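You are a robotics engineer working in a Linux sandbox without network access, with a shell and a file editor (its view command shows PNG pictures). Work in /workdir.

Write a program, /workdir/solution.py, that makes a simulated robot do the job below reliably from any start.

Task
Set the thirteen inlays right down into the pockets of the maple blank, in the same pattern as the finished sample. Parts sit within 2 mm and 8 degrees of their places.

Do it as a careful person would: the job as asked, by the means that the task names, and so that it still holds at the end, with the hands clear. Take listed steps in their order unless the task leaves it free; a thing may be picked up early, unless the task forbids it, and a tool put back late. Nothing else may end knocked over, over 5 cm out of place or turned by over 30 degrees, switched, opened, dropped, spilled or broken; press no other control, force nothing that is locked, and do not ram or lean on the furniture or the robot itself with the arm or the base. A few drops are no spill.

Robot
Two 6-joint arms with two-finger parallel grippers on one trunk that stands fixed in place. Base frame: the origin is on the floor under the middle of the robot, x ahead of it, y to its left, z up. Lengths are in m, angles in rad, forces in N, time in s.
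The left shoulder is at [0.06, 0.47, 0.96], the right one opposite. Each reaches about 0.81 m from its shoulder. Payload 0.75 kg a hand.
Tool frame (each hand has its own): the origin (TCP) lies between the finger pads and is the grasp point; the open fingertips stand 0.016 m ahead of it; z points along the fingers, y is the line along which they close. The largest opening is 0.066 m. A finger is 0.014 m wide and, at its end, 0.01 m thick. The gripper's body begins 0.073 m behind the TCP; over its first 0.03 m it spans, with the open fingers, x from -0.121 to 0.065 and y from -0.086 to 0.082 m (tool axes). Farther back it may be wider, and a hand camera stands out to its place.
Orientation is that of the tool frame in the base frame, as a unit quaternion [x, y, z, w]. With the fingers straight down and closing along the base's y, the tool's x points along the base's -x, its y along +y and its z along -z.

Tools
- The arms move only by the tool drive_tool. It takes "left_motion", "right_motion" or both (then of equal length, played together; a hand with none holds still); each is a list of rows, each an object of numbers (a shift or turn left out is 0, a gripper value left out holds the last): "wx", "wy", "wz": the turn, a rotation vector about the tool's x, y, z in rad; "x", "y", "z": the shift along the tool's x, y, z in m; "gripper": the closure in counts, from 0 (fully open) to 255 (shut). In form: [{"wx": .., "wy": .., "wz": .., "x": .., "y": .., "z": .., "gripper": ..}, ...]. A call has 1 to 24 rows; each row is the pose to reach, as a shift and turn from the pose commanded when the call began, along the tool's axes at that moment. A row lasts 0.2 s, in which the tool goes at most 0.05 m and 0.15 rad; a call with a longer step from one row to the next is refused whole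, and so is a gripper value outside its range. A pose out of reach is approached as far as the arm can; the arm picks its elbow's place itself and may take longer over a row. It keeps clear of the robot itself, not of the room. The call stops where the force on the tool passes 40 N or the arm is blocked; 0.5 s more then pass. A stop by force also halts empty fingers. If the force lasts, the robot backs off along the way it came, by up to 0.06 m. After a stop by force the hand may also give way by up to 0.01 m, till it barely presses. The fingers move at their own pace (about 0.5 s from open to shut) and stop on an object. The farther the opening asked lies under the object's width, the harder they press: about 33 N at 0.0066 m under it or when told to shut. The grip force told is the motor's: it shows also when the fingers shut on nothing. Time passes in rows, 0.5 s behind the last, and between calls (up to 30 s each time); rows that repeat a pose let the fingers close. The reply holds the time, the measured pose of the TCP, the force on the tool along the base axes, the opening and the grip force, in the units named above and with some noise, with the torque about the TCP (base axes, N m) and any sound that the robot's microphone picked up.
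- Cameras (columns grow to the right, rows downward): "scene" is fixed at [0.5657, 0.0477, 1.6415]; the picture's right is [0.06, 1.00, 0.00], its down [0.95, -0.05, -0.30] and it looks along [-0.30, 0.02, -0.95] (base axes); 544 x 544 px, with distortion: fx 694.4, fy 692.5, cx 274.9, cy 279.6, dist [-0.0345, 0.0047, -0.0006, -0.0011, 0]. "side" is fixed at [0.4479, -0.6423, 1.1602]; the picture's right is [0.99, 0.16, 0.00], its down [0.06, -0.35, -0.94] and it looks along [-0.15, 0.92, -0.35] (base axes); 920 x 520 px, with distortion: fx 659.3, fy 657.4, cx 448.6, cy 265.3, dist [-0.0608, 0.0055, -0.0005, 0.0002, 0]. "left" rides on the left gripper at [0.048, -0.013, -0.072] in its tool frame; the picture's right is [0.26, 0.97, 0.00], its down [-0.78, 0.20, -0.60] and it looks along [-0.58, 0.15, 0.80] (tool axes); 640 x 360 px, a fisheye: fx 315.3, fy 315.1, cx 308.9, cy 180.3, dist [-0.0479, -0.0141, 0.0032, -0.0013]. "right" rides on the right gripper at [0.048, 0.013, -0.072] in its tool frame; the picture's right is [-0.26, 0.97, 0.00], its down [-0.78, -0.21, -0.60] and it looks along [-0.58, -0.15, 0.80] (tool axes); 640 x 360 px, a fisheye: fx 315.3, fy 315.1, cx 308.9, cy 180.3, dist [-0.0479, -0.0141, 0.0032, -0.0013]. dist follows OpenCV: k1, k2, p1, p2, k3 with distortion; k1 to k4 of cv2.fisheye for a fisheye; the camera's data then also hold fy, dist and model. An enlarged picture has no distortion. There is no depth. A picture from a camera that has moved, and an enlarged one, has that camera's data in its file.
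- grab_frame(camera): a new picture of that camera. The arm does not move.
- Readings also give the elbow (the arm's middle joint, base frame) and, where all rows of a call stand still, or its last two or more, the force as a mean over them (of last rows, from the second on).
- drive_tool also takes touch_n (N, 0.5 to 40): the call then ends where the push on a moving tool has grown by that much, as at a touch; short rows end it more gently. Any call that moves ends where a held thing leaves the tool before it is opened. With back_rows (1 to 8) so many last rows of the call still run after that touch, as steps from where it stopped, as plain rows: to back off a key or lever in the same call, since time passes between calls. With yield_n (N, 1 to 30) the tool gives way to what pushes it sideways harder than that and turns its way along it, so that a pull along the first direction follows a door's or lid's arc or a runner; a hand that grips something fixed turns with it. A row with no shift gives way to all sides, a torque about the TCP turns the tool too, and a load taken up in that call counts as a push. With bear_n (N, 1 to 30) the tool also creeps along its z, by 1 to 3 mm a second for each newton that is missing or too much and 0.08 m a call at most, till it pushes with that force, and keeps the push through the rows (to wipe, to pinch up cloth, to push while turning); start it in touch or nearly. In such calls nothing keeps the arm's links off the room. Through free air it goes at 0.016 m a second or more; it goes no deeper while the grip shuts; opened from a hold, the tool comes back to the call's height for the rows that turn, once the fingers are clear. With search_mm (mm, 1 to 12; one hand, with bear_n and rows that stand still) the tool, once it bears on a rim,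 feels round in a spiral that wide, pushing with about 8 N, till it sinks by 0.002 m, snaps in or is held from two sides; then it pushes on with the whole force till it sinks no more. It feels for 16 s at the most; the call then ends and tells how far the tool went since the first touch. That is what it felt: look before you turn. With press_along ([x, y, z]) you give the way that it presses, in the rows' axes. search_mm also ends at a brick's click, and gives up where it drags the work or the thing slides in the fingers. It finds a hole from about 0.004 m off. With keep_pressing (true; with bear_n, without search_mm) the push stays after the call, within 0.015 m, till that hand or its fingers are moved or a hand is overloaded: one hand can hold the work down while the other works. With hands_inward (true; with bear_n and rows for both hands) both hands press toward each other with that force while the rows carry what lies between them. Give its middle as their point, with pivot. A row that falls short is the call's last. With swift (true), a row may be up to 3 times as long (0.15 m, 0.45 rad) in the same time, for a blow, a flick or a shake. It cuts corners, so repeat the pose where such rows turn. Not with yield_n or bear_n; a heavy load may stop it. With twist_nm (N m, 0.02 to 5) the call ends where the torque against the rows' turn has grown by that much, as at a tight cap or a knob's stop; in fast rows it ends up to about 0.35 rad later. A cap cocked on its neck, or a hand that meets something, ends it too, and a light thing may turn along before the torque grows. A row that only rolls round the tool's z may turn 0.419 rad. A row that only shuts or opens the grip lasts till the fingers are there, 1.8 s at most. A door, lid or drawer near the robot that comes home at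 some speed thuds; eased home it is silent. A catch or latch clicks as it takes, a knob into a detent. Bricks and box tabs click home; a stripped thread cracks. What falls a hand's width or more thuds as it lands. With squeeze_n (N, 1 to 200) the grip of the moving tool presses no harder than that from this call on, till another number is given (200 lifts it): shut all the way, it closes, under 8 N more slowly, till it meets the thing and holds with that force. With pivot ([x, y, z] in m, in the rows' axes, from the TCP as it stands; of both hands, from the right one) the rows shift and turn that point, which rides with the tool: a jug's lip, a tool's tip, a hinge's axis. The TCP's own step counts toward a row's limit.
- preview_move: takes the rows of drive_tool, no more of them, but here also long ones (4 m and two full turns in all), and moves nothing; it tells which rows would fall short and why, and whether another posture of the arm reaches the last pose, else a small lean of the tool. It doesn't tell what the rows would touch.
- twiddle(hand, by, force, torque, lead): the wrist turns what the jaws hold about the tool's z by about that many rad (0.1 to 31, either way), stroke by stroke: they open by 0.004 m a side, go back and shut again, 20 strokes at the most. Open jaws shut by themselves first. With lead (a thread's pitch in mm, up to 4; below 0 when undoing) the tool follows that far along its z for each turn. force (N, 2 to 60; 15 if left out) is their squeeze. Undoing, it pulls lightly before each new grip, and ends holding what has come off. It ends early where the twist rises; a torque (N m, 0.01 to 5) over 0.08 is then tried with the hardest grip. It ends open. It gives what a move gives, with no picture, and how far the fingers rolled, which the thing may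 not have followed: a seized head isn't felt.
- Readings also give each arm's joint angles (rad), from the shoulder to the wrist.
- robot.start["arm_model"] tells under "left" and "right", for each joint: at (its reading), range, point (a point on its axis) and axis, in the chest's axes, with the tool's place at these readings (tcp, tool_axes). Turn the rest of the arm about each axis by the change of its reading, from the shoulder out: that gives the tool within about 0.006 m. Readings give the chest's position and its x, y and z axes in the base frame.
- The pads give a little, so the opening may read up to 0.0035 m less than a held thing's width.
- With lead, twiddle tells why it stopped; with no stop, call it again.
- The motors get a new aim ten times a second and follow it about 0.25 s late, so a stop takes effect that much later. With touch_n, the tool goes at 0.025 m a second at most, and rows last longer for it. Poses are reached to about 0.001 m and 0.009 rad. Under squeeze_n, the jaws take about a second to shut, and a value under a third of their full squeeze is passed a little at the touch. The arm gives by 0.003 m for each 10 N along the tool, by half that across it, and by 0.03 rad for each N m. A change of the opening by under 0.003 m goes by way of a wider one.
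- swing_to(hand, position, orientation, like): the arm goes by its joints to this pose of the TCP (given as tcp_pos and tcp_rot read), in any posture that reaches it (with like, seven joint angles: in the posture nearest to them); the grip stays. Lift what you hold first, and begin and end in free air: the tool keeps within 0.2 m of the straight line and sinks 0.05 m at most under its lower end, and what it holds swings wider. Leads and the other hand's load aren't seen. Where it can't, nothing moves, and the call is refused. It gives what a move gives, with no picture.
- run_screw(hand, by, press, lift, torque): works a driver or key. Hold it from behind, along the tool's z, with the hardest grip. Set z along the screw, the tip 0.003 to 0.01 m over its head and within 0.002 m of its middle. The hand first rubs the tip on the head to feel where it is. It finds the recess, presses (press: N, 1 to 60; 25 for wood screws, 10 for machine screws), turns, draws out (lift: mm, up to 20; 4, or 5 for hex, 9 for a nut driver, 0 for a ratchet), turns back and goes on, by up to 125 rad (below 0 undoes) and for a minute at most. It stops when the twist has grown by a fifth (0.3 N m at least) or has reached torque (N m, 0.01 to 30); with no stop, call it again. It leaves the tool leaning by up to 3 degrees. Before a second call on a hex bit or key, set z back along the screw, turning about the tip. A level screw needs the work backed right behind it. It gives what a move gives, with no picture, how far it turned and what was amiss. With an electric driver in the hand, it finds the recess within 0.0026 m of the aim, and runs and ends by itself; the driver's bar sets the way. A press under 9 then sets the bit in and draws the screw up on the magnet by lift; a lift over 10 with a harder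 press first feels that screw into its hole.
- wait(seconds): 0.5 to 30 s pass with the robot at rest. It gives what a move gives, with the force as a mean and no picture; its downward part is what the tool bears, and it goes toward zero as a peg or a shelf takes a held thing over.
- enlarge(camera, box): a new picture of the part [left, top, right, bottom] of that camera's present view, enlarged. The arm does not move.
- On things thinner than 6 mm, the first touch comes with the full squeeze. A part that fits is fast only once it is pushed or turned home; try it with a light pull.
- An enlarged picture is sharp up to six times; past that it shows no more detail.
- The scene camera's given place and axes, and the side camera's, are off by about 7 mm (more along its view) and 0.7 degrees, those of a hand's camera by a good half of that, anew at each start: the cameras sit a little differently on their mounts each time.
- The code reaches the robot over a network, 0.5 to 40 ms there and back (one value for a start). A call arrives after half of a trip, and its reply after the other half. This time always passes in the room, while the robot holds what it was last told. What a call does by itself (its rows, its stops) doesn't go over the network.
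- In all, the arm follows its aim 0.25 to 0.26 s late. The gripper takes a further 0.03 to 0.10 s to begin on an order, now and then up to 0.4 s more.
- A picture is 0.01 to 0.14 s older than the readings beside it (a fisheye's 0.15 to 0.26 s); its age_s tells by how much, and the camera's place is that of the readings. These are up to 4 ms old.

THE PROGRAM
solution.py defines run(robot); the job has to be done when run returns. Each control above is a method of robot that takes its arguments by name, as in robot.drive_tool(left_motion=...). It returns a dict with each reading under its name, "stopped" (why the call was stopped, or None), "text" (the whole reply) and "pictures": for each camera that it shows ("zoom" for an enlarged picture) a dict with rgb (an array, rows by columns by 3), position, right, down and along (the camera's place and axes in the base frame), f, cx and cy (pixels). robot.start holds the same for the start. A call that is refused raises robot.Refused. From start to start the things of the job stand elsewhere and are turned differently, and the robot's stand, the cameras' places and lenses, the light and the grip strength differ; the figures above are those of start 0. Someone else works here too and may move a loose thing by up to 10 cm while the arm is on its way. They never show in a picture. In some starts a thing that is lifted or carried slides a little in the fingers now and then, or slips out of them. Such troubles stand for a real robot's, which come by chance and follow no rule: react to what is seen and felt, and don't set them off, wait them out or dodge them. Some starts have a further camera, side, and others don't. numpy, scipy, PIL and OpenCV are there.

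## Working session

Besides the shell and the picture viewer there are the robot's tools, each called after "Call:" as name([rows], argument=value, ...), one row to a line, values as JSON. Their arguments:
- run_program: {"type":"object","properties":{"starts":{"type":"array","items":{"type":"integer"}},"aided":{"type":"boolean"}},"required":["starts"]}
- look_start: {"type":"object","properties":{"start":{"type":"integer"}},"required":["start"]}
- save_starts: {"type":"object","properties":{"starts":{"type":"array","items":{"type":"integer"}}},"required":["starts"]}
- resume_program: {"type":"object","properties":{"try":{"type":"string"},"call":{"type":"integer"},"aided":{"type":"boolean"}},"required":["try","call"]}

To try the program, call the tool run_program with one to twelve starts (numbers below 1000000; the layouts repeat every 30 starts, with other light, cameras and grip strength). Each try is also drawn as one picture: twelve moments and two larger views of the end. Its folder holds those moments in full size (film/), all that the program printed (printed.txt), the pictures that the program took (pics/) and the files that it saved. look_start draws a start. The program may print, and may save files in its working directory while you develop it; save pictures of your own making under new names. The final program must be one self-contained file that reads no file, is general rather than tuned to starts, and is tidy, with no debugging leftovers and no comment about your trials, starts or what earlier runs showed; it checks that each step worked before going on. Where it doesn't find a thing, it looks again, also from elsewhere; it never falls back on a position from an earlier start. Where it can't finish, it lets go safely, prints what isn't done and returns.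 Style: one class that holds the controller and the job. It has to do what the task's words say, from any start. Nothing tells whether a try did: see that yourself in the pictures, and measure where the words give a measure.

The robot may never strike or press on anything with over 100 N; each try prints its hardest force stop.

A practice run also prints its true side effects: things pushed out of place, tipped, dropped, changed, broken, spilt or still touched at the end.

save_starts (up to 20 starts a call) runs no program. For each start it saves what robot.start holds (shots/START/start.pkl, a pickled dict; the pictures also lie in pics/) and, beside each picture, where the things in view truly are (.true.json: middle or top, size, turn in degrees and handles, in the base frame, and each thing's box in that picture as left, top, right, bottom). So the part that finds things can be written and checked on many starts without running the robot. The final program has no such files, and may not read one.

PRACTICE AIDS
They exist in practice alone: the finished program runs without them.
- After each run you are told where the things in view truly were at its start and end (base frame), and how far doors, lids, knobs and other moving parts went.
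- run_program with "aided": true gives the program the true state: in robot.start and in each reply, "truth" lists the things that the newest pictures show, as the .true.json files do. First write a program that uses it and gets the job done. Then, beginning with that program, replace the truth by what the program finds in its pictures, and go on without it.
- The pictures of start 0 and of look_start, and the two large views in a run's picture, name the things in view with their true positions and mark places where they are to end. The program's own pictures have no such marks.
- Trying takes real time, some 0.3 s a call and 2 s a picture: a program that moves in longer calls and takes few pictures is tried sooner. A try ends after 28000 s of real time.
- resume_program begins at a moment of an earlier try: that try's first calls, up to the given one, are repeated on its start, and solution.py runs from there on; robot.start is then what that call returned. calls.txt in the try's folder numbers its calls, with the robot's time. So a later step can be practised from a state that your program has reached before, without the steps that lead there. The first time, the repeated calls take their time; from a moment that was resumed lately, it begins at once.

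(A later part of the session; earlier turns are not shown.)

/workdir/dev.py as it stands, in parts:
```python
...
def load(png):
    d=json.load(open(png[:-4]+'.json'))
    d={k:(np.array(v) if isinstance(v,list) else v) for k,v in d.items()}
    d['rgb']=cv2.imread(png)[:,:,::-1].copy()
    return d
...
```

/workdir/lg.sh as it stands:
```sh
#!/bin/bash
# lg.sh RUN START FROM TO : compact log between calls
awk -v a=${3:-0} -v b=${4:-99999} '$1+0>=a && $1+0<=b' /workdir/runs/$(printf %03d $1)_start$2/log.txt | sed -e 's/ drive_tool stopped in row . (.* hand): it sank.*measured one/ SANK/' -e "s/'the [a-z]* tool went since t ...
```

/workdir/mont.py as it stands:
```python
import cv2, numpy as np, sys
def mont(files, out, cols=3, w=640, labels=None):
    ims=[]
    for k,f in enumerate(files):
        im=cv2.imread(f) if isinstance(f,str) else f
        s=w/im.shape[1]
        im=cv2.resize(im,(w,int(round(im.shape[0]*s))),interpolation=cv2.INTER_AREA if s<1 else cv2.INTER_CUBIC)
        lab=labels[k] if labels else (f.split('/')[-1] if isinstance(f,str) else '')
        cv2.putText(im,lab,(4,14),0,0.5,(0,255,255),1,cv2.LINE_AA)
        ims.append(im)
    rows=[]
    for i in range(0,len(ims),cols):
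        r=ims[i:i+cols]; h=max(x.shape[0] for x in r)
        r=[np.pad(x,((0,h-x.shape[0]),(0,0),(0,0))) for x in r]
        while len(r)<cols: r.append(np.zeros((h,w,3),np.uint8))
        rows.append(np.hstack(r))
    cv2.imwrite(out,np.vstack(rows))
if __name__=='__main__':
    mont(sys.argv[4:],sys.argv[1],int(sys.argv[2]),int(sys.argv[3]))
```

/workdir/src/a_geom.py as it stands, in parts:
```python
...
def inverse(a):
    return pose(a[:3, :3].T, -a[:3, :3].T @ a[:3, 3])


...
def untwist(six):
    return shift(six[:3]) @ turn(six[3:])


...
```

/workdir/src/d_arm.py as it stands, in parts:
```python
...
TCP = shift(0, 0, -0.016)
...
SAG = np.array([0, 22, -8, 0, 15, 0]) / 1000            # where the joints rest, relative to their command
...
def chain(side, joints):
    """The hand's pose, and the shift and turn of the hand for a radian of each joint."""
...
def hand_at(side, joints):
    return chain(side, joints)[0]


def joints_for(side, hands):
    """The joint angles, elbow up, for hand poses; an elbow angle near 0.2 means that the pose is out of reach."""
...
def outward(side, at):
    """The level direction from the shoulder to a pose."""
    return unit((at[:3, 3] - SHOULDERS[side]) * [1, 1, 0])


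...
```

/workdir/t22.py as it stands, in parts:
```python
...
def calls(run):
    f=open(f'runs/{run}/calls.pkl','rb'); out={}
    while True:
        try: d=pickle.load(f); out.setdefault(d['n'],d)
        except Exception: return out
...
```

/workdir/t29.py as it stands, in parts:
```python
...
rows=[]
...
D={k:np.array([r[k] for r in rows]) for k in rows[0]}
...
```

View /tmp/m.png

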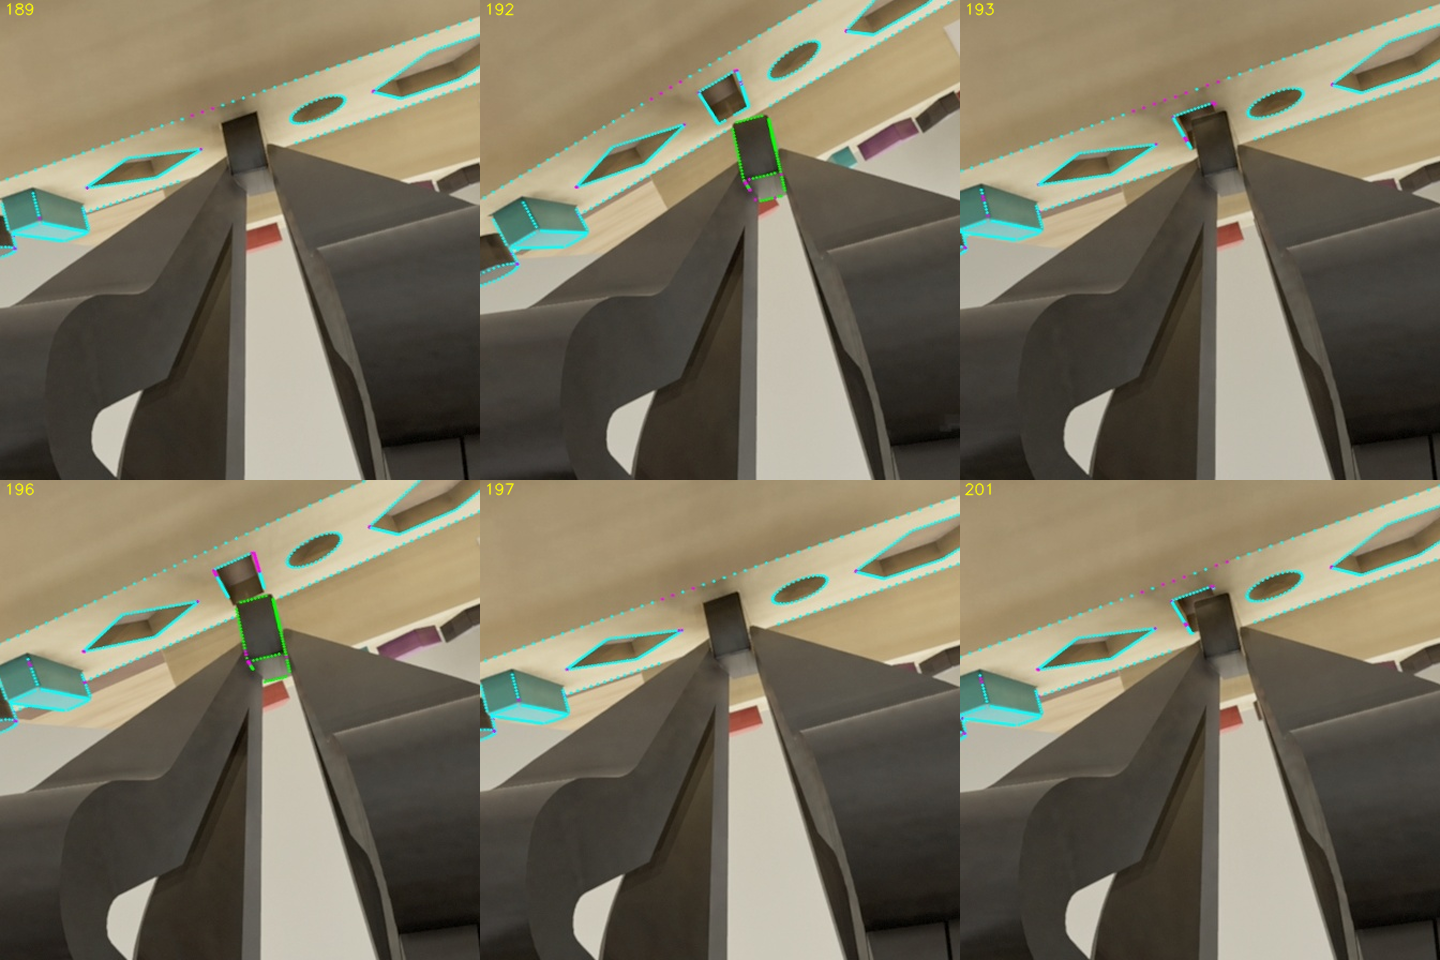

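```bash
cd /workdir && echo "call shape pocket side slant width H d0 pull bias over amp a_down a_pull tilt extra wend r t z kz drag slip Fr Ft Fz n1 fast"; grep "bar 4" runs/020_start123/res.txt; grep "bar 4" runs/020_start134/res.txt; grep "bar 8" runs/020_start128/res.txt;  grep "bar 8" runs/020_start144/res.txt; grep " off " runs/020_start123/log.txt | awk '$1>=488 && $1<=510'
```

```text
call shape pocket side slant width H d0 pull bias over amp a_down a_pull tilt extra wend r t z kz drag slip Fr Ft Fz n1 fast
477 bar 4 right 50 8 2.0 2.2 1.2 0.0 1.2 0.0 29.9 4.9 15.2 -0.3 5.0 3.1 0.5 5.7 6.0 0.4 0.2 -6.4 -0.8 3.6 1 0
485 bar 4 right 49 8 1.0 1.2 1.2 0.0 1.2 0.0 69.7 94.8 7.6 -0.3 5.0 2.7 -1.0 5.7 5.5 0.8 0.2 -2.2 0.3 2.9 1 0
493 bar 4 right 50 8 2.0 1.2 2.5 1.5 3.0 2.5 29.7 4.6 15.2 -0.2 5.0 -1.5 1.1 4.4 3.3 2.2 0.1 -16.1 -0.0 6.8 1 0
501 bar 4 right 50 8 1.5 2.2 1.2 1.5 3.0 0.0 29.7 4.7 11.4 -0.6 5.0 3.1 0.5 5.6 4.7 0.4 0.2 -7.1 -2.5 3.4 1 1
509 bar 4 right 49 8 1.0 1.2 1.2 1.5 1.2 0.0 29.8 4.8 7.6 -0.4 5.0 -1.1 1.0 4.9 5.0 1.8 0.1 -8.4 -1.6 4.8 1 0
517 bar 4 right 50 8 2.0 2.2 2.5 0.0 1.2 0.0 30.1 5.0 15.2 -0.6 5.0 3.3 1.4 5.7 5.5 0.2 0.2 -7.9 -1.2 5.5 1 0
525 bar 4 right 49 8 1.0 2.2 2.5 0.0 1.2 2.5 30.1 5.1 7.6 -0.6 5.0 -1.8 0.9 4.2 3.9 1.4 0.5 -13.5 -0.7 6.4 1 1
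533 bar 4 right 49 8 2.0 2.2 1.2 1.5 1.2 2.5 30.2 5.2 15.2 -0.5 5.0 3.1 0.4 5.8 5.5 0.2 0.2 -8.3 -2.5 4.5 1 1
541 bar 4 right 49 8 1.0 1.2 1.2 0.0 3.0 2.5 30.3 5.3 7.6 -0.7 5.0 3.5 0.2 6.0 6.5 0.3 0.2 -3.7 -0.8 2.9 1 1
549 bar 4 right 49 8 1.5 2.2 2.5 1.5 1.2 2.5 30.3 5.3 11.4 -1.0 5.0 -1.6 1.2 4.5 4.0 2.3 0.0 -15.6 -2.7 6.9 1 1
557 bar 4 right 49 8 1.5 1.2 1.2 0.0 3.0 2.5 30.6 5.6 11.4 -0.6 9.0 3.7 -0.3 5.8 4.9 0.8 0.2 -7.5 -0.8 5.0 1 0
565 bar 4 right 49 8 1.0 2.2 2.5 0.0 1.2 2.5 30.7 5.6 7.6 -0.4 9.0 2.9 0.4 5.6 4.6 2.1 0.0 -3.2 0.5 2.5 1 1
603 bar 4 right 49 8 2.0 1.2 2.5 1.5 1.2 2.5 30.8 5.8 15.2 -0.3 12.0 0.1 0.6 1.2 1.5 0.4 1.0 -13.6 -0.3 5.3 1 0
611 bar 4 right 48 8 2.0 2.2 2.5 0.0 1.2 0.0 30.8 5.8 15.2 -0.3 12.0 -1.2 0.9 4.2 4.0 0.9 0.5 -15.2 -0.1 6.3 1 0
619 bar 4 right 47 8 0.0 0.0 0.0 0.8 0.0 3.0 0.0 0.0 0.0 0.0 9.0 2.5 2.2 5.4 4.9 0.2 0.1 -5.2 -2.0 4.6 1 0
625 bar 4 right 48 8 2.0 2.2 1.2 0.0 3.0 0.0 30.9 5.9 15.2 -0.2 9.0 3.2 0.7 5.7 5.7 0.5 0.2 -6.7 -1.2 4.0 1 1
633 bar 4 right 47 8 1.5 2.2 1.2 0.0 1.2 2.5 31.0 6.0 11.4 -0.4 9.0 -1.0 0.5 3.8 3.7 1.5 0.6 -10.2 0.6 5.3 1 0
641 bar 4 right 47 8 2.0 2.2 1.2 0.0 1.2 2.5 71.3 96.3 15.2 -0.4 9.0 3.9 -0.5 5.7 5.7 0.2 0.2 -0.4 -0.7 1.9 1 1
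649 bar 4 right 47 8 1.5 1.2 2.5 1.5 3.0 2.5 31.4 6.4 11.4 -0.8 9.0 -0.0 1.2 4.8 5.2 1.1 0.8 -15.9 -0.6 6.5 1 1
653 bar 4 right 47 8 1.0 1.2 1.2 1.5 1.2 2.5 31.6 6.5 7.6 0.3 9.0 -1.2 0.5 1.5 1.9 0.8 -1.0 -13.8 -1.0 4.1 1 0
284 bar 4 right 49 8 2.0 1.2 2.5 0.0 3.0 0.0 29.7 4.7 15.2 0.2 9.0 0.8 -0.3 0.6 1.1 0.5 0.1 -13.4 -0.8 4.6 1 1
292 bar 4 right 49 8 1.0 2.2 2.5 1.5 3.0 0.0 29.7 4.7 7.6 0.2 9.0 0.7 -0.3 0.6 0.4 1.4 0.1 -13.7 0.6 6.5 1 1
300 bar 4 right 49 8 1.0 1.2 2.5 1.5 3.0 2.5 69.4 94.4 7.6 0.4 9.0 0.4 -0.0 0.7 0.8 0.3 0.4 -5.4 -1.6 3.3 1 1
306 bar 4 right 49 8 1.5 1.2 1.2 1.5 3.0 2.5 29.3 4.2 11.4 -0.1 9.0 0.6 -0.2 0.8 0.4 0.3 -1.0 -7.6 -0.1 2.1 1 0
627 bar 8 right 44 8 1.5 2.2 1.2 1.5 1.2 0.0 30.1 5.1 11.4 -0.6 9.0 3.1 1.4 6.4 5.4 0.5 0.3 -6.3 -1.2 4.1 1 0
635 bar 8 right 44 8 2.0 1.2 1.2 1.5 3.0 2.5 30.1 5.1 15.2 -0.6 9.0 2.9 2.2 6.6 5.6 0.7 0.2 -7.9 -2.0 5.1 1 1
643 bar 8 right 44 8 2.0 2.2 1.2 0.0 1.2 2.5 30.1 5.0 15.2 -0.7 9.0 4.2 1.5 6.8 6.8 0.7 0.4 -7.1 -1.4 4.6 1 1
649 bar 8 right 43 8 2.0 1.2 2.5 1.5 1.2 0.0 30.0 5.0 15.2 -0.6 9.0 -0.4 1.3 1.2 0.4 0.5 -1.0 -13.3 -1.2 5.5 1 0
561 bar 8 right 42 8 1.5 2.2 1.2 0.0 1.2 2.5 30.8 5.7 11.4 -0.0 12.0 0.4 0.6 1.8 1.7 0.7 0.5 -6.3 -0.2 3.5 1 0
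569 bar 8 right 42 8 1.5 1.2 2.5 0.0 3.0 2.5 30.7 5.7 11.4 -0.3 12.0 -0.0 1.1 2.0 2.1 0.6 0.6 -8.6 -0.4 3.9 1 1
577 bar 8 right 42 8 0.0 0.0 0.0 0.0 0.0 3.0 0.0 0.0 0.0 0.0 12.0 0.1 1.5 1.6 2.2 0.2 0.3 -3.5 -0.5 4.1 1 0
585 bar 8 right 42 8 0.0 0.0 0.0 0.0 0.0 3.0 0.0 0.0 0.0 0.0 12.0 0.5 0.7 2.9 2.7 0.4 0.7 -4.6 0.3 4.0 1 0
593 bar 8 right 42 8 1.5 2.2 2.5 0.0 1.2 0.0 30.7 5.7 11.4 -0.0 12.0 -0.4 1.6 2.6 2.0 0.3 0.2 -9.5 -0.8 3.4 1 0
601 bar 8 right 42 8 2.0 2.2 2.5 1.5 1.2 0.0 30.8 5.7 15.2 -0.4 12.0 0.6 1.0 2.7 2.0 0.4 0.2 -12.3 -0.3 5.3 1 1
609 bar 8 right 43 8 0.0 0.0 0.0 0.0 0.0 3.0 0.0 0.0 0.0 0.0 12.0 1.4 0.2 2.8 2.2 0.7 0.3 -2.9 -0.5 4.3 1 1
615 bar 8 right 43 8 1.5 1.2 1.2 1.5 3.0 0.0 30.7 5.7 11.4 -0.3 12.0 -0.4 1.3 2.6 2.7 0.6 0.5 -11.0 -1.0 4.7 1 1
623 bar 8 right 42 8 2.0 1.2 2.5 0.0 3.0 2.5 30.7 5.7 15.2 -0.6 12.0 -0.3 1.5 2.7 2.7 0.5 0.5 -11.3 0.5 4.8 1 0
631 bar 8 right 43 8 2.0 1.2 1.2 1.5 1.2 0.0 30.7 5.7 15.2 -0.4 12.0 -0.1 1.2 2.6 1.9 0.5 0.4 -12.3 -0.7 4.0 1 1
639 bar 8 right 42 8 1.0 1.2 1.2 1.5 1.2 0.0 30.7 5.7 7.6 0.9 12.0 -0.3 1.6 2.7 3.0 0.5 0.7 -11.5 0.3 3.4 1 1
647 bar 8 right 42 8 2.0 1.2 2.5 1.5 3.0 0.0 30.6 5.6 15.2 -0.6 12.0 0.5 0.9 2.9 2.8 0.2 0.4 -10.3 -0.7 5.3 1 0
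682 bar 8 right 49 8 2.0 1.2 1.2 0.0 3.0 2.5 30.6 5.6 15.2 -0.1 9.0 3.2 1.8 5.9 4.5 0.6 3.1 -5.6 -1.1 5.0 1 0
690 bar 8 right 49 8 1.5 2.2 1.2 0.0 3.0 2.5 30.6 5.6 11.4 -0.0 5.0 3.0 0.2 5.2 3.8 0.1 0.2 -6.2 -0.8 3.5 1 1
698 bar 8 right 49 8 1.5 2.2 1.2 0.0 1.2 2.5 30.6 5.6 11.4 -0.1 5.0 3.9 1.7 5.3 4.6 0.0 0.2 -6.2 -1.1 4.4 1 0
706 bar 8 right 48 8 1.0 2.2 2.5 1.5 3.0 0.0 30.6 5.6 7.6 -0.1 5.0 -1.1 1.5 2.3 2.0 1.0 0.5 -14.1 -0.2 5.4 1 0
712 bar 8 right 49 8 1.0 1.2 1.2 1.5 3.0 2.5 30.6 5.6 7.6 -0.2 5.0 -1.2 1.2 1.1 0.6 0.3 -1.0 -9.7 0.2 4.6 1 1
 489   915   off (1.5 1.5 13.8) tilt 19.8 q [ 0.84  1.04  1.02 -1.35  0.51  1.97]
 491   920   off (-1.8 -0.1 4.4) tilt 4.8 q [ 0.86  1.17  0.69 -0.86  0.78  1.3 ]
 493   922   off (-2.9 -1.1 14.3) tilt 4.3 q [ 0.86  1.14  0.71 -0.85  0.79  1.28]
 495   924   off (4.7 1.4 17.9) tilt 17.5 q [ 0.84  1.05  0.95 -1.18  0.53  1.76]
 497   926   off (3.0 2.2 14.2) tilt 17.2 q [ 0.84  1.06  0.96 -1.21  0.53  1.78]
 499   932   off (2.0 2.4 5.6) tilt 5.1 q [ 0.86  1.18  0.66 -0.83  0.78  1.26]
 501   933   off (2.2 1.6 15.7) tilt 4.6 q [ 0.86  1.16  0.66 -0.82  0.79  1.24]
 503   935   off (2.5 1.6 18.7) tilt 10.7 q [ 0.85  1.09  0.83 -0.99  0.65  1.49]
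 505   937   off (1.3 0.7 13.0) tilt 9.8 q [ 0.85  1.1   0.82 -0.97  0.66  1.46]
 507   942   off (-1.5 -0.0 4.9) tilt 4.9 q [ 0.86  1.17  0.68 -0.85  0.78  1.28]
 509   944   off (-2.0 -0.7 15.3) tilt 4.4 q [ 0.86  1.15  0.69 -0.84  0.79  1.26]
```

```bash
cd /workdir && cat exp/model.py; cat dev.py | head -30; cat > t31.py <<'E'
import pickle,glob,numpy as np
from dev import *
X=[];Y=[];W=[]
for f in sorted(glob.glob('runs/020_*/calls.pkl')):
    fh=open(f,'rb'); L=[]
    while True:
        try: L.append(pickle.load(fh))
        except Exception: break
    for c in L:
        if c['name']!='drive_tool' or c['stopped'] or c['cmd0'] is None: continue
        r=c['rows'][-1]; six=np.array([r[k] for k in 'x y z wx wy wz'.split()])
        H=hand_at(c['side'],c['cmd0'])@TCP@untwist(six)@inverse(TCP); cmd=joints_for(c['side'],H)
        at,Jm=chain(c['side'],c['q']); F=np.array(c['F']); T=np.array(c['T'])
        tcp=(at@TCP)[:3,3]; Th=T+np.cross(tcp-at[:3,3],F)
        tau=Jm.T@np.r_[F,Th]
        X.append(c['q']-cmd); Y.append(tau); W.append(c['who'][0])
X=np.array(X);Y=np.array(Y);W=np.array(W)
print(len(X))
for j in range(6):
    m=np.abs(X[:,j])<0.15
    A=np.c_[Y[m,j],np.ones(m.sum())]; p=np.linalg.lstsq(A,X[m,j],rcond=None)[0]; res=X[m,j]-A@p
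    print(j,'K %.1f'%(1/p[0]),'off %.4f'%p[1],'res %.4f'%res.std(),'x sd %.4f'%X[m,j].std(),'tau sd %.2f'%Y[m,j].std(), np.percentile(Y[:,j],[1,10,50,90,99]).round(2))
E
python3 t31.py
```

```text
def run(robot):
    m=robot.start['arm_model']
    for j in m['left']['joints'] if isinstance(m['left'],dict) and 'joints' in m['left'] else [m['left']]: print(j)
    arm='left'; s=InlaySetter(robot); a=s.arms['left']
    now=hand_at('left',a.joints)@TCP
    for sh in (1.1,1.15,1.2,1.24,1.28):
        for el in (0.35,0.6):
            q=np.array([-0.6,sh,el,0.5,0.8,0]); T=hand_at('left',q)@TCP
            t=twist(inverse(now)@T)
            r=robot.preview_move(left_motion=[dict(zip(('x','y','z','wx','wy','wz'),t.tolist()))])
            print(sh,el,T[:3,3].round(3),r['text'][:160].replace('\n',' '))
import glob, json, pickle, time, sys
for f in sorted(glob.glob('/workdir/src/*.py')): exec(compile(open(f).read(),f,'exec'))
np.set_printoptions(precision=4,suppress=True,linewidth=200)
from mont import mont
def load(png):
    d=json.load(open(png[:-4]+'.json'))
    d={k:(np.array(v) if isinstance(v,list) else v) for k,v in d.items()}
    d['rgb']=cv2.imread(png)[:,:,::-1].copy()
    return d
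def draw(pic,fits,scale=1,gain=1.0):
    im=np.clip(pic.rgb[:,:,::-1].astype(np.float32)*gain,0,255).astype(np.uint8)
    if scale!=1: im=cv2.resize(im,None,fx=scale,fy=scale,interpolation=cv2.INTER_CUBIC)
    for f in fits:
        if f is None or not hasattr(f,'edges'): continue
        for p,h in zip(project(pic,carry(f.at,f.edges.points)),f.hits):
            if np.abs(p).max()<5000: cv2.circle(im,tuple(np.round(((p+0.5)*scale-0.5)*16).astype(int)),14,(0,255,0) if h>0.4 else (255,0,255),-1,cv2.LINE_AA,4)
    return im
def show(six): return '[%s |%s]'%(' '.join('%6.2f'%x for x in six[:3]*1000),' '.join('%6.2f'%x for x in six[3:]/DEG))
def kpic(run,n):
    d=pickle.load(open(glob.glob(f'/workdir/runs/{run:03d}_*' if isinstance(run,int) else f'/workdir/runs/{run}')[0]+f'/k{n:03d}.pkl','rb'))
    p=developed(cv2.imdecode(d['rgb'],1),d['f'],d['centre'],d['at']); p.n=n
    return p,Record(**d['arm']),d
5313
0 K 355.4 off -0.0015 res 0.0044 x sd 0.0046 tau sd 0.42 [-1.08 -0.56 -0.04  0.48  1.02]
1 K 96.7 off 0.0174 res 0.0128 x sd 0.0154 tau sd 0.81 [-2.7  -1.02 -0.11  0.84  1.45]
2 K 171.2 off -0.0095 res 0.0103 x sd 0.0111 tau sd 0.71 [-1.41 -0.72  0.31  1.1   1.54]
3 K 2470.4 off -0.0002 res 0.0080 x sd 0.0080 tau sd 0.11 [-0.29 -0.15 -0.01  0.12  0.27]
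4 K 438.1 off 0.0158 res 0.0070 x sd 0.0072 tau sd 0.61 [-1.11 -0.46  0.2   1.    1.87]
5 K 11.8 off 0.0003 res 0.0095 x sd 0.0099 tau sd 0.03 [-0.07 -0.04  0.    0.04  0.08]
```

```bash
cd /workdir && cat > t31.py <<'E'
import pickle,glob,numpy as np
from dev import *
X=[];Y=[];W=[];JZ=[];FF=[];DZ=[];D6=[]
for f in sorted(glob.glob('runs/020_*/calls.pkl')):
    fh=open(f,'rb'); L=[]
    while True:
        try: L.append(pickle.load(fh))
        except Exception: break
    for c in L:
        if c['name']!='drive_tool' or c['stopped'] or c['cmd0'] is None or len(c['rows'])!=23 or c['who'][0]!='insert': continue
        r=c['rows'][-1]; six=np.array([r[k] for k in 'x y z wx wy wz'.split()])
        H=hand_at(c['side'],c['cmd0'])@TCP@untwist(six)@inverse(TCP); cmd=joints_for(c['side'],H)
        at,Jm=chain(c['side'],c['q']); F=np.array(c['F']); T=np.array(c['T'])
        tcp=(at@TCP)[:3,3]; Th=T+np.cross(tcp-at[:3,3],F)
        tau=Jm.T@np.r_[F,Th]; dq=c['q']-cmd-SAG; o=outward(c['side'],at)
        X.append(dq); Y.append(tau); JZ.append(Jm[2]); DZ.append(Jm[2]@dq); D6.append((Jm[:3].T@o)@dq)
X=np.array(X);Y=np.array(Y);JZ=np.array(JZ);DZ=np.array(DZ);D6=np.array(D6)
print(len(X),np.percentile(DZ,[5,25,50,75,95])*1e3)
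for lo,hi in ((0,.006),(.006,.009),(.009,.012),(.012,.02)):
  m=(DZ>lo)&(DZ<hi); print(lo,hi,m.sum(),'dq mean',X[m].mean(0),'tau',Y[m].mean(0),'Jz',JZ[m].mean(0),'radial',D6[m].mean()*1e3)
m=DZ>0.011
for j in range(1,6):
    A=np.c_[JZ[m,j]]; p=np.linalg.lstsq(A,X[m,j],rcond=None)[0]; print(j,p,'res',(X[m,j]-A@p).std(),'share mm',(JZ[m,j]*X[m,j]).mean()*1e3)
for j in range(6):
    A=np.c_[Y[:,j],np.ones(len(X))]; p=np.linalg.lstsq(A,X[:,j],rcond=None)[0]; print(j,'K',1/p[0],p[1],np.corrcoef(Y[:,j],X[:,j])[0,1])
E
python3 t31.py
```

```text
Traceback (most recent call last):
  File "/workdir/t31.py", line 18, in <module>
    print(len(X),np.percentile(DZ,[5,25,50,75,95])*1e3)
                 ~~~~~~~~~~~~~^^^^^^^^^^^^^^^^^^^^
IndexError: index -1 is out of bounds for axis 0 with size 0
```

```bash
cd /workdir && cat > /tmp/a.py <<'E'
import pickle,collections
fh=open('runs/020_start123/calls.pkl','rb'); L=[]
while True:
    try: L.append(pickle.load(fh))
    except Exception: break
print(collections.Counter((tuple(c['who'][:2]),len(c['rows'] or [])) for c in L if c['name']=='drive_tool').most_common(12))
E
python3 /tmp/a.py
```

```text
[((('call', 'withdraw'), 4), 77), ((('call', 'insert'), 23), 59), ((('call', 'settle'), 5), 48), ((('call', 'insert'), 5), 43), ((('call', 'travel'), 24), 29), ((('call', 'set_fingers'), 1), 28), ((('call', 'withdraw'), 3), 11), ((('call', 'insert'), 12), 10), ((('call', 'insert'), 13), 9), ((('call', 'insert'), 6), 8), ((('call', 'insert'), 11), 8), ((('call', 'insert'), 7), 8)]
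```

```bash
cd /workdir && sed -i "s/c\['who'\]\[0\]!='insert'/c['who'][1]!='insert'/" t31.py && python3 t31.py
```

```text
639 [ 6.0041  7.1059  8.147  11.075  14.0107]
0 0.006 27 dq mean [-0.001  -0.0096  0.001   0.0004  0.0034  0.0016] tau [-0.1012 -0.4343  1.0319 -0.0445  1.2041  0.0231] Jz [ 0.     -0.6243 -0.3429  0.0007 -0.0419  0.    ] radial 0.6709538856251623
0.006 0.009 383 dq mean [-0.0002 -0.0138  0.0032  0.0003  0.0044  0.0025] tau [-0.0204 -0.8561  0.9204 -0.0069  1.294   0.0139] Jz [ 0.     -0.6283 -0.3457  0.0001 -0.0447 -0.    ] radial 0.6059643620403863
0.009 0.012 112 dq mean [ 0.0003 -0.0167  0.0006 -0.0005  0.0045  0.0043] tau [ 0.0234 -1.5832  0.3701  0.0366  1.1285  0.0188] Jz [ 0.     -0.6534 -0.3661 -0.0012 -0.0563  0.    ] radial 1.9668186052006245
0.012 0.02 112 dq mean [-0.0006 -0.0183 -0.0045 -0.0002  0.0026  0.0028] tau [-0.1554 -2.2672 -0.3939 -0.003   0.7164  0.0177] Jz [ 0.     -0.6523 -0.366  -0.0073 -0.0574  0.    ] radial 3.7141608241272444
1 [0.0272] res 0.005265589392727877 share mm 11.52698840726139
2 [0.0094] res 0.008914496472690724 share mm 1.2608718464076474
3 [0.0541] res 0.007909993362324395 share mm 0.26012877714260313
4 [-0.0322] res 0.007073858809563526 share mm -0.12751031946972885
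5 [6.7705e+13] res 0.00913328834979147 share mm 6.647208765673199e-18
0 K 268.85458447893853 -0.00014647237882016553 0.4290819238396118
1 K 724.2065236917841 -0.01306847160082174 0.26945675984687245
2 K 368.6109861689352 -0.00033563452412189266 0.2326288468127626
3 K 913.4682030506317 0.00011687940972103632 0.02226567102611526
4 K 176.8644243059597 -0.0024363486243549263 0.43496140617569234
5 K 21.000151396182154 0.002011933996062158 0.20966863192903687
```

```bash
cd /workdir && cat > t30.py <<'E'
import sys; sys.argv=['','020']
from t29 import *
h=D['H']>0
for i in np.flatnonzero(h&~ok&(D['slant']<=40)&(D['bias']>0)):
        r=rows[i]; print(r['start'],r['shape'][:3],int(r['pocket']),r['side'][0],'sl%d w%d'%(r['slant'],r['width']),'H%.1f d%.1f p%.1f b%.1f o%.0f f%d a%d'%(r['H'],r['d0'],r['pull'],r['bias'],r['over'],r['fast'],r['amp']),'ad%d ap%d t%d we%d'%(r['a_down'],r['a_pull'],r['tilt'],r['wend']),'| r%.1f t%.1f z%.1f drag %.1f'%(r['r'],r['t'],r['z'],r['drag']))
lat=np.hypot(D['r'],D['t'])
for b in (0,1.5):
  m=h&~ok&(D['bias']==b); print(b,m.sum(),'partial',(m&(D['z']<4.6)&(lat<2.2)).sum(),'r>1.5',(m&(D['r']>1.5)).sum(),'r<-1',(m&(D['r']<-1)).sum())
print(np.histogram(D['z'],np.arange(-2,8.1,0.5)))
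E
python3 t30.py
```

```text
639 0.7355242566510172
122 dia 3 r sl18 w15 H1.0 d2.2 p1.2 b1.5 o3 f0 a2 ad37 ap37 t6 we0 | r2.4 t-2.6 z5.2 drag 1.4
122 dia 9 l sl18 w15 H1.0 d2.2 p2.5 b1.5 o3 f1 a2 ad49 ap49 t4 we0 | r2.7 t2.2 z5.8 drag 0.3
123 arr 12 l sl19 w14 H2.0 d2.2 p2.5 b1.5 o3 f1 a2 ad13 ap11 t16 we0 | r3.5 t0.1 z5.7 drag 0.3
124 bar 8 l sl6 w8 H1.0 d1.2 p2.5 b1.5 o1 f0 a2 ad28 ap3 t7 we0 | r0.6 t0.8 z4.1 drag 0.5
126 bar 4 r sl24 w8 H1.5 d2.2 p1.2 b1.5 o1 f0 a2 ad25 ap0 t11 we0 | r0.6 t0.0 z3.2 drag 0.8
126 dia 9 l sl0 w15 H1.0 d2.2 p1.2 b1.5 o1 f1 a0 ad50 ap50 t4 we0 | r0.6 t2.5 z4.8 drag 0.2
126 dia 3 r sl18 w15 H1.0 d1.2 p1.2 b1.5 o1 f1 a2 ad46 ap46 t4 we0 | r0.8 t-1.9 z4.2 drag 0.9
127 bar 2 r sl23 w8 H1.0 d2.2 p1.2 b1.5 o1 f0 a0 ad75 ap100 t7 we0 | r1.3 t2.4 z5.7 drag 0.6
127 dia 3 r sl25 w15 H1.0 d1.2 p2.5 b1.5 o1 f0 a2 ad35 ap35 t6 we0 | r2.2 t1.2 z4.2 drag 1.5
128 dot 5 r sl37 w12 H1.0 d1.2 p2.5 b1.5 o1 f1 a0 ad64 ap64 t9 we0 | r2.8 t0.9 z3.8 drag 0.8
128 dot 5 r sl37 w12 H1.5 d2.2 p2.5 b1.5 o1 f0 a2 ad64 ap64 t14 we0 | r3.3 t2.3 z4.3 drag 0.3
128 bar 2 r sl18 w8 H1.0 d2.2 p1.2 b1.5 o1 f1 a0 ad80 ap105 t7 we0 | r1.9 t-1.0 z5.1 drag 0.5
128 dia 3 r sl24 w15 H2.0 d1.2 p1.2 b1.5 o3 f0 a0 ad58 ap58 t8 we0 | r0.9 t1.6 z4.9 drag 0.6
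128 dot 7 r sl40 w12 H1.0 d1.2 p2.5 b1.5 o1 f1 a0 ad8 ap8 t9 we0 | r-1.5 t1.8 z0.2 drag 0.8
130 dia 3 r sl31 w15 H1.5 d1.2 p1.2 b1.5 o3 f0 a0 ad39 ap39 t9 we0 | r2.8 t-1.2 z4.8 drag 0.3
134 bar 10 l sl25 w8 H2.0 d1.2 p1.2 b1.5 o3 f0 a0 ad101 ap76 t15 we0 | r2.3 t0.5 z5.3 drag 0.5
134 loz 6 l sl30 w25 H1.5 d1.2 p2.5 b1.5 o3 f0 a0 ad51 ap51 t9 we0 | r2.0 t3.4 z4.8 drag 0.3
134 dot 1 r sl36 w12 H1.5 d2.2 p1.2 b1.5 o3 f0 a0 ad23 ap23 t14 we0 | r-0.7 t2.5 z-0.5 drag 0.2
134 dot 1 r sl35 w12 H1.0 d1.2 p2.5 b1.5 o3 f1 a2 ad113 ap113 t9 we0 | r-0.2 t-2.3 z0.1 drag 0.3
135 bar 4 r sl30 w8 H2.0 d1.2 p2.5 b1.5 o1 f0 a2 ad24 ap0 t15 we0 | r0.4 t-0.2 z3.1 drag 0.7
140 bar 4 r sl12 w8 H1.5 d2.2 p1.2 b1.5 o3 f1 a2 ad66 ap91 t11 we0 | r2.2 t1.4 z5.1 drag 0.4
140 bar 4 r sl12 w8 H1.5 d2.2 p1.2 b1.5 o3 f0 a2 ad66 ap91 t11 we0 | r2.4 t1.1 z5.1 drag 0.4
140 dia 3 r sl18 w15 H2.0 d1.2 p1.2 b1.5 o3 f1 a0 ad49 ap49 t8 we0 | r1.0 t2.0 z4.9 drag 0.2
144 bar 4 r sl30 w8 H2.0 d1.2 p1.2 b1.5 o1 f0 a2 ad36 ap11 t15 we0 | r0.5 t-0.0 z2.9 drag 0.3
144 loz 6 r sl30 w25 H2.0 d2.2 p1.2 b1.5 o3 f0 a0 ad62 ap62 t16 we0 | r3.4 t0.8 z5.8 drag 0.2
147 bar 2 r sl0 w8 H1.0 d2.2 p2.5 b1.5 o3 f0 a2 ad42 ap17 t7 we0 | r0.4 t0.2 z4.5 drag 0.5
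147 dia 3 r sl0 w15 H1.0 d2.2 p2.5 b1.5 o1 f0 a2 ad29 ap29 t6 we0 | r2.5 t1.9 z5.1 drag 0.6
147 dia 9 r sl24 w15 H1.0 d2.2 p2.5 b1.5 o3 f0 a2 ad49 ap49 t4 we0 | r4.5 t-2.9 z4.8 drag 1.2
147 arr 12 l sl38 w14 H1.5 d2.2 p1.2 b1.5 o1 f0 a0 ad27 ap24 t16 we0 | r4.8 t0.1 z5.7 drag 0.4
0 84 partial 14 r>1.5 64 r<-1 2
1.5 51 partial 17 r>1.5 24 r<-1 8
(array([  4,  16,  37,  93, 137, 115,  45,  19,  10,  17,   9,   9,  16,
        31,  34,  26,  15,   3,   0,   1]), array([-2. , -1.5, -1. , -0.5,  0. ,  0.5,  1. ,  1.5,  2. ,  2.5,  3. ,
        3.5,  4. ,  4.5,  5. ,  5.5,  6. ,  6.5,  7. ,  7.5,  8. ]))
```

```bash
cd /workdir && grep -n "arrow" runs/020_start124/log.txt | cut -c1-170 | head -40; grep -n "MISHAP\|SEARCHED\|survey" runs/020_start124/log.txt | cut -c1-170; ls runs/020_start124 | grep -v "^[kv][0-9]"
```

```text
21:  40    78    found pic 13 red arrow (460.3 203.5 747.4) t89 y-123 s0.93
25:  40    78    found pic 13 red arrow (434.5 118.2 753.5) t0 y-138 s0.92
35:  40    78 plan 0 red arrow (434.5 118.2 753.5) t0 y-138 s0.92 cost 2.2 right w26 slant 42>42 roll -0 seat
36:  42   103    found pic 15 red arrow (432.8 116.2 753.5) t0 y-138 s0.96
37:  42   103 plan 0 red arrow (432.8 116.2 753.5) t0 y-138 s0.96 cost 2.2 right w26 slant 42>42 roll 0 seat
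389: 371   724 plan 12 red arrow (460.3 203.5 747.4) t89 y-123 s0.93 cost 3.9 left w26 slant 37>40 roll -2 rest (412.7 50.4 754.8) t14
390: 377   750 MISHAP the red arrow is not where it was seen
398: 386   756 survey 6 lacking {('red', 'arrow')}
411: 407   807    found pic 161 red arrow (423.6 -122.7 751.3) t65 y134 s0.58
505: 492   955 plan 12 red arrow (423.6 -122.7 751.3) t65 y134 s0.58 cost 6.2 right w14 slant 20>42 roll 13 rest (412.7 50.4 753.5) t0
508: 497   976 MISHAP the red arrow is not where it was seen
514: 506   982 survey 4 lacking {('red', 'arrow')}
660: 678  1330 SEARCHED 3 lacking {('red', 'arrow')}
661: 682  1339    found pic 265 red arrow (635.7 250.1 752.0) t45 y92 s0.68
663: 682  1339 plan 12 red arrow (635.7 250.1 752.0) t45 y92 s0.68 cost inf
665: 682  1339 plan 12 red arrow (635.7 250.1 752.0) t45 y92 s0.68 cost inf
667: 682  1339 plan 12 red arrow (635.7 250.1 752.0) t45 y92 s0.68 cost inf
685: 696  1376 plan 12 red arrow (635.7 250.1 752.0) t45 y92 s0.68 cost inf
34:  40    78 survey 14 lacking set()
390: 377   750 MISHAP the red arrow is not where it was seen
398: 386   756 survey 6 lacking {('red', 'arrow')}
412: 407   807 SEARCHED 9 lacking set()
508: 497   976 MISHAP the red arrow is not where it was seen
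514: 506   982 survey 4 lacking {('red', 'arrow')}
660: 678  1330 SEARCHED 3 lacking {('red', 'arrow')}
662: 682  1339 SEARCHED 4 lacking set()
664: 682  1339 SEARCHED 4 lacking set()
666: 682  1339 SEARCHED 4 lacking set()
calls.pkl
calls.txt
film
film.png
log.txt
pics
printed.txt
res.txt
solution.py
```

```bash
cd /workdir && ./lg.sh 20 124 371 412; python3 - <<'E'
import cv2,pickle
d='/workdir/runs/020_start124'
from mont import mont
a=cv2.imread(d+'/v013.jpg'); 
import glob
b=[l for l in open(d+'/log.txt') if 'overview pic' in l]; print(b)
n=int(b[1].split()[-1]); c=cv2.imread(d+'/v%03d.jpg'%n)
mont([a,c],'/tmp/m.png',2,900,['first','later']); print(a.shape)
E
```

```text
 371 724 blank pic 149 11 True s0.85 n252 [-0.3 -0.6 0.6 |-0.1 0.0 -0.0]
 371 724 HOME 11 pic 149 s0.93 c1.00 n26 [-0.2 0.0 -0.0 |-0.6 0.5 0.0]
 371 724 plan 4 black bar (481.0 69.6 746.5) t0 y90 s0.73 cost 9.2 left w22 slant 48>39 roll -0 rest (412.4 0.4 753.9) t9
 371 724 plan 12 red arrow (460.3 203.5 747.4) t89 y-123 s0.93 cost 3.9 left w26 slant 37>40 roll -2 rest (412.7 50.4 754.8) t14
 377 750 MISHAP the red arrow is not where it was seen
 386 756 overview pic 152
 386 756 found pic 152 teal lozenge (351.0 34.7 750.3) t21 y55 s0.95
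 386 756 found pic 152 purple diamond (378.2 -67.8 753.5) t0 y-170 s0.91
 386 756 found pic 152 black bar (331.6 -69.3 746.5) t0 y-165 s0.71
 386 756 found pic 152 red dot (554.5 30.2 746.5) t0 y-170 s0.91
 386 756 found pic 152 red dot (426.8 -115.8 753.5) t0 y150 s0.90
 386 756 found pic 152 black bar (480.8 69.6 746.5) t0 y90 s0.73
 386 756 survey 6 lacking {('red', 'arrow')}
 392 774 found pic 155 red dot (583.7 253.4 746.0) t90 y-34 s0.55
 397 785 found pic 156 red dot (554.6 28.4 746.5) t0 y-111 s0.94
 401 792 found pic 158 teal lozenge (350.0 29.8 749.6) t17 y-124 s0.73
 403 797 found pic 159 black bar (332.1 -73.1 746.5) t0 y15 s0.90
 403 797 found pic 159 purple diamond (379.1 -70.8 753.5) t0 y10 s0.94
 403 797 found pic 159 teal lozenge (351.1 31.8 749.4) t16 y62 s0.74
 403 797 found pic 159 red dot (427.8 -118.8 753.5) t0 y149 s0.97
 405 803 found pic 160 red dot (427.9 -118.9 753.5) t0 y149 s0.98
 405 803 found pic 160 teal lozenge (355.2 30.0 752.6) t39 y54 s0.74
 407 807 found pic 161 red dot (554.7 23.4 746.5) t0 y153 s0.93
 407 807 found pic 161 red dot (428.7 -119.1 753.5) t0 y154 s0.97
 407 807 found pic 161 teal bar (505.8 119.5 791.9) t90 y-174 s0.58
 407 807 found pic 161 red arrow (423.6 -122.7 751.3) t65 y134 s0.58
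 407 807 SEARCHED 9 lacking set()
 407 807 plan 4 black bar (332.1 -73.1 746.5) t0 y15 s0.90 cost 0.4 right w8 slant 24>24 roll 0 seat
 409 813 found pic 162 black bar (329.8 -72.7 746.5) t0 y-165 s0.85
 409 813 plan 4 black bar (329.8 -72.7 746.5) t0 y-165 s0.85 cost 0.4 right w8 slant 24>24 roll 0 seat
 411 819 track pic 163 s0.75 c1.00 n76 [1.6 0.5 -0.3 |-0.1 -0.1 0.4] z 746.2
['  38    70 overview pic 13\n', ' 386   756 overview pic 152\n', ' 506   982 overview pic 199\n']
(955, 1456, 3)
```

View /tmp/m.png

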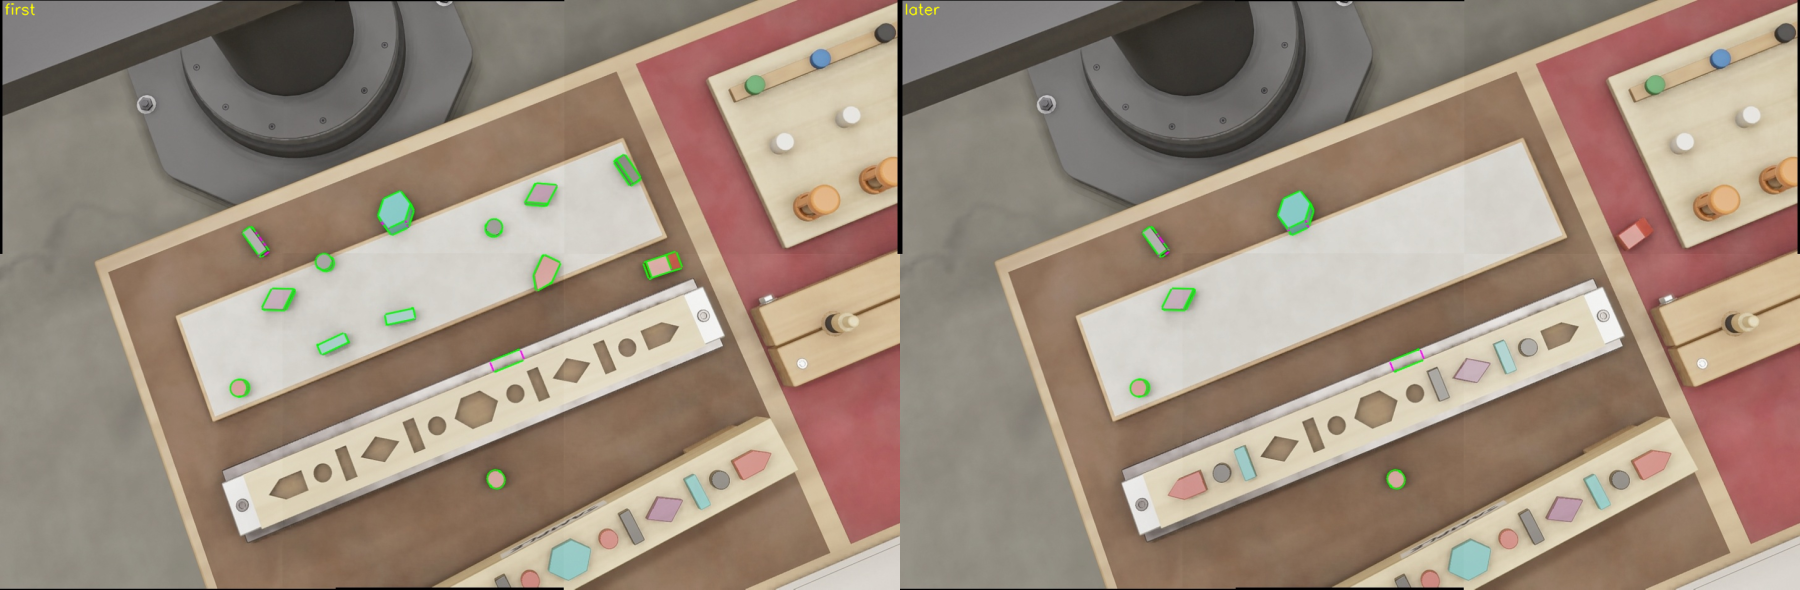

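```bash
cd /workdir && for s in 128 134; do echo == $s; grep -n "MISHAP\|SEARCHED\|survey\|overview\|  !" runs/020_start$s/log.txt | cut -c1-200; done; ./lg.sh 20 134 38 75 | grep -v "blank pic"
```

```text
== 128
16:  37    62 overview pic 13
33:  39    69 survey 13 lacking set()
91: 117   232 MISHAP the teal bar is not where it was seen
92: 126   237 overview pic 40
105: 126   237 survey 12 lacking set()
399: 418   775   ! drive_tool stopped in row 3 (left hand): the held thing left the tool; the commanded pose is now the measured one []
400: 418   775 MISHAP the left arm stopped: stopped in row 3 (left hand): the held thing left the tool; the commanded pose is now the measured one
401: 427   780 overview pic 153
411: 427   780 survey 9 lacking set()
586: 592  1102 MISHAP the blank is not where it was
587: 594  1107   ! drive_tool stopped in row 8 (left hand): the held thing left the tool; the commanded pose is now the measured one []
588: 594  1107 MISHAP the left arm stopped: stopped in row 8 (left hand): the held thing left the tool; the commanded pose is now the measured one
589: 603  1112 overview pic 219
596: 603  1112 survey 6 lacking set()
700: 711  1348 MISHAP the red dot does not sit in its pocket
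701: 720  1354 overview pic 260
707: 720  1354 survey 5 lacking set()
729: 741  1403 MISHAP the red dot sits badly in the fingers
== 134
16:  40    63 overview pic 13
31:  43    72 survey 11 lacking {('purple', 'diamond'), ('red', 'dot')}
49:  58   121 SEARCHED 14 lacking set()
54:  60   130 MISHAP the teal bar cannot be reached
55:  72   139 overview pic 21
67:  72   139 survey 13 lacking set()
439: 434   833 MISHAP the fingers did not close on the teal bar as they should
440: 446   838 overview pic 163
445: 446   838 survey 6 lacking set()
523: 539  1020 MISHAP the teal bar is not where it was seen
524: 551  1025 overview pic 198
527: 551  1025 survey 4 lacking {('teal', 'bar')}
529: 558  1056 MISHAP the red dot is not where it was seen
530: 570  1062 overview pic 201
533: 570  1062 survey 3 lacking {('teal', 'bar'), ('red', 'dot')}
684: 717  1342 MISHAP the purple diamond is not where it was seen
685: 729  1347 overview pic 261
687: 729  1347 survey 1 lacking {('teal', 'bar'), ('purple', 'diamond'), ('red', 'dot')}
694: 734  1365 SEARCHED 5 lacking set()
 40 63 overview pic 13
 40 63 sample 13 ????brtrb?tbr [0.7233 0.0327 0.1894]
 43 72 sample 14 rbtpbrtrbptbr [0.7213 0.0323 0.1894]
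 43 72 order [[1], [2], [], [2, 4], [], [4], [5], [6, 8], [], [8, 10], [], [10], [11]]
 43 72 found pic 13 teal lozenge (419.4 117.7 746.5) t0 y-66 s0.91
 43 72 found pic 13 red arrow (522.1 129.3 753.5) t0 y170 s0.94
 43 72 found pic 13 purple diamond (439.2 171.5 747.5) t90 y-100 s0.76
 43 72 found pic 13 black bar (417.8 -154.9 746.5) t0 y-125 s0.92
 43 72 found pic 13 red arrow (497.0 219.0 753.5) t0 y-132 s0.90
 43 72 found pic 13 teal bar (556.5 -47.5 745.7) t85 y81 s0.96
 43 72 found pic 13 black bar (426.4 224.4 746.5) t0 y-63 s0.87
 43 72 found pic 13 teal bar (522.6 24.0 753.5) t0 y-100 s0.81
 43 72 found pic 13 red dot (522.2 76.6 753.5) t0 y143 s0.89
 43 72 found pic 13 black dot (476.5 102.7 753.5) t0 y30 s0.94
 43 72 found pic 13 black dot (476.2 -1.2 746.8) t3 y150 s0.94
 43 72 survey 11 lacking {('purple', 'diamond'), ('red', 'dot')}
 47 94 found pic 15 black bar (429.2 221.7 746.5) t0 y-63 s0.93
 47 94 found pic 15 red arrow (499.1 216.8 753.5) t0 y-132 s0.96
 47 94 found pic 15 red arrow (523.8 127.8 753.5) t0 y170 s0.97
 47 94 found pic 15 black dot (479.0 101.4 753.5) t0 y170 s0.96
 47 94 found pic 15 red dot (524.3 75.7 753.5) t0 y151 s0.98
 47 94 found pic 15 teal lozenge (423.3 117.6 746.5) t0 y-116 s0.60
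 47 94 found pic 15 red arrow (527.4 81.2 752.2) t64 y-28 s0.51
 49 100 found pic 16 red arrow (523.4 128.1 753.5) t0 y170 s0.98
 49 100 found pic 16 red arrow (498.9 217.1 753.5) t0 y-132 s0.95
 49 100 found pic 16 red dot (600.1 253.1 746.0) t90 y92 s0.65
 51 106 found pic 17 red arrow (746.2 248.6 753.1) t77 y95 s0.59
 58 121 found pic 19 teal bar (523.5 23.0 753.5) t0 y-99 s0.97
 58 121 found pic 19 black dot (479.1 -3.3 753.5) t0 y-149 s0.98
 58 121 found pic 19 black dot (477.9 99.7 753.5) t0 y170 s0.99
 58 121 found pic 19 purple diamond (440.5 169.0 746.5) t0 y24 s0.66
 58 121 found pic 19 red dot (522.5 71.8 753.0) t90 y172 s0.50
 58 121 found pic 19 purple diamond (443.4 139.6 753.6) t82 y-85 s0.52
 58 121 SEARCHED 14 lacking set()
 58 121 plan 2 teal bar (556.5 -47.5 745.7) t85 y81 s0.96 cost 4.0 right w22 slant 32>36 roll 8 rest (512.2 -18.1 754.2) t18
 60 130 found pic 20 teal bar (557.4 -46.8 743.9) t90 y82 s0.96
 60 130 found pic 20 teal bar (526.0 -61.7 797.2) t62 y51 s0.67
 60 130 plan 2 teal bar (557.4 -46.8 743.9) t90 y82 s0.96 cost inf
 60 130 MISHAP the teal bar cannot be reached
 72 139 overview pic 21
 72 139 found pic 21 teal lozenge (419.4 117.7 746.5) t0 y-66 s0.92
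 72 139 found pic 21 red arrow (522.1 129.3 753.5) t0 y170 s0.94
 72 139 found pic 21 purple diamond (439.2 171.6 747.5) t90 y-100 s0.76
 72 139 found pic 21 black bar (417.8 -154.9 746.5) t0 y-125 s0.92
 72 139 found pic 21 red arrow (497.0 219.0 753.5) t0 y-132 s0.90
 72 139 found pic 21 teal bar (556.5 -47.5 745.7) t85 y81 s0.96
 72 139 found pic 21 black bar (426.4 224.4 746.5) t0 y-63 s0.86
 72 139 found pic 21 teal bar (522.6 24.0 753.5) t0 y80 s0.80
 72 139 found pic 21 red dot (522.2 76.6 753.5) t0 y143 s0.89
 72 139 found pic 21 black dot (476.5 102.7 753.5) t0 y170 s0.94
 72 139 found pic 21 black dot (476.2 -1.2 746.8) t3 y140 s0.94
 72 139 survey 13 lacking set()
 72 139 plan 4 black bar (417.8 -154.9 746.5) t0 y-125 s0.92 cost 5.2 right w8 slant 49>49 roll 8 seat
 72 139 plan 8 black bar (426.4 224.4 746.5) t0 y-63 s0.86 cost 0.7 left w8 slant 36>36 roll 0 seat
 74 153 found pic 22 black bar (428.3 221.0 746.5) t0 y-63 s0.88
 74 153 plan 8 black bar (428.3 221.0 746.5) t0 y-63 s0.88 cost 0.6 left w8 slant 36>36 roll -0 seat
```

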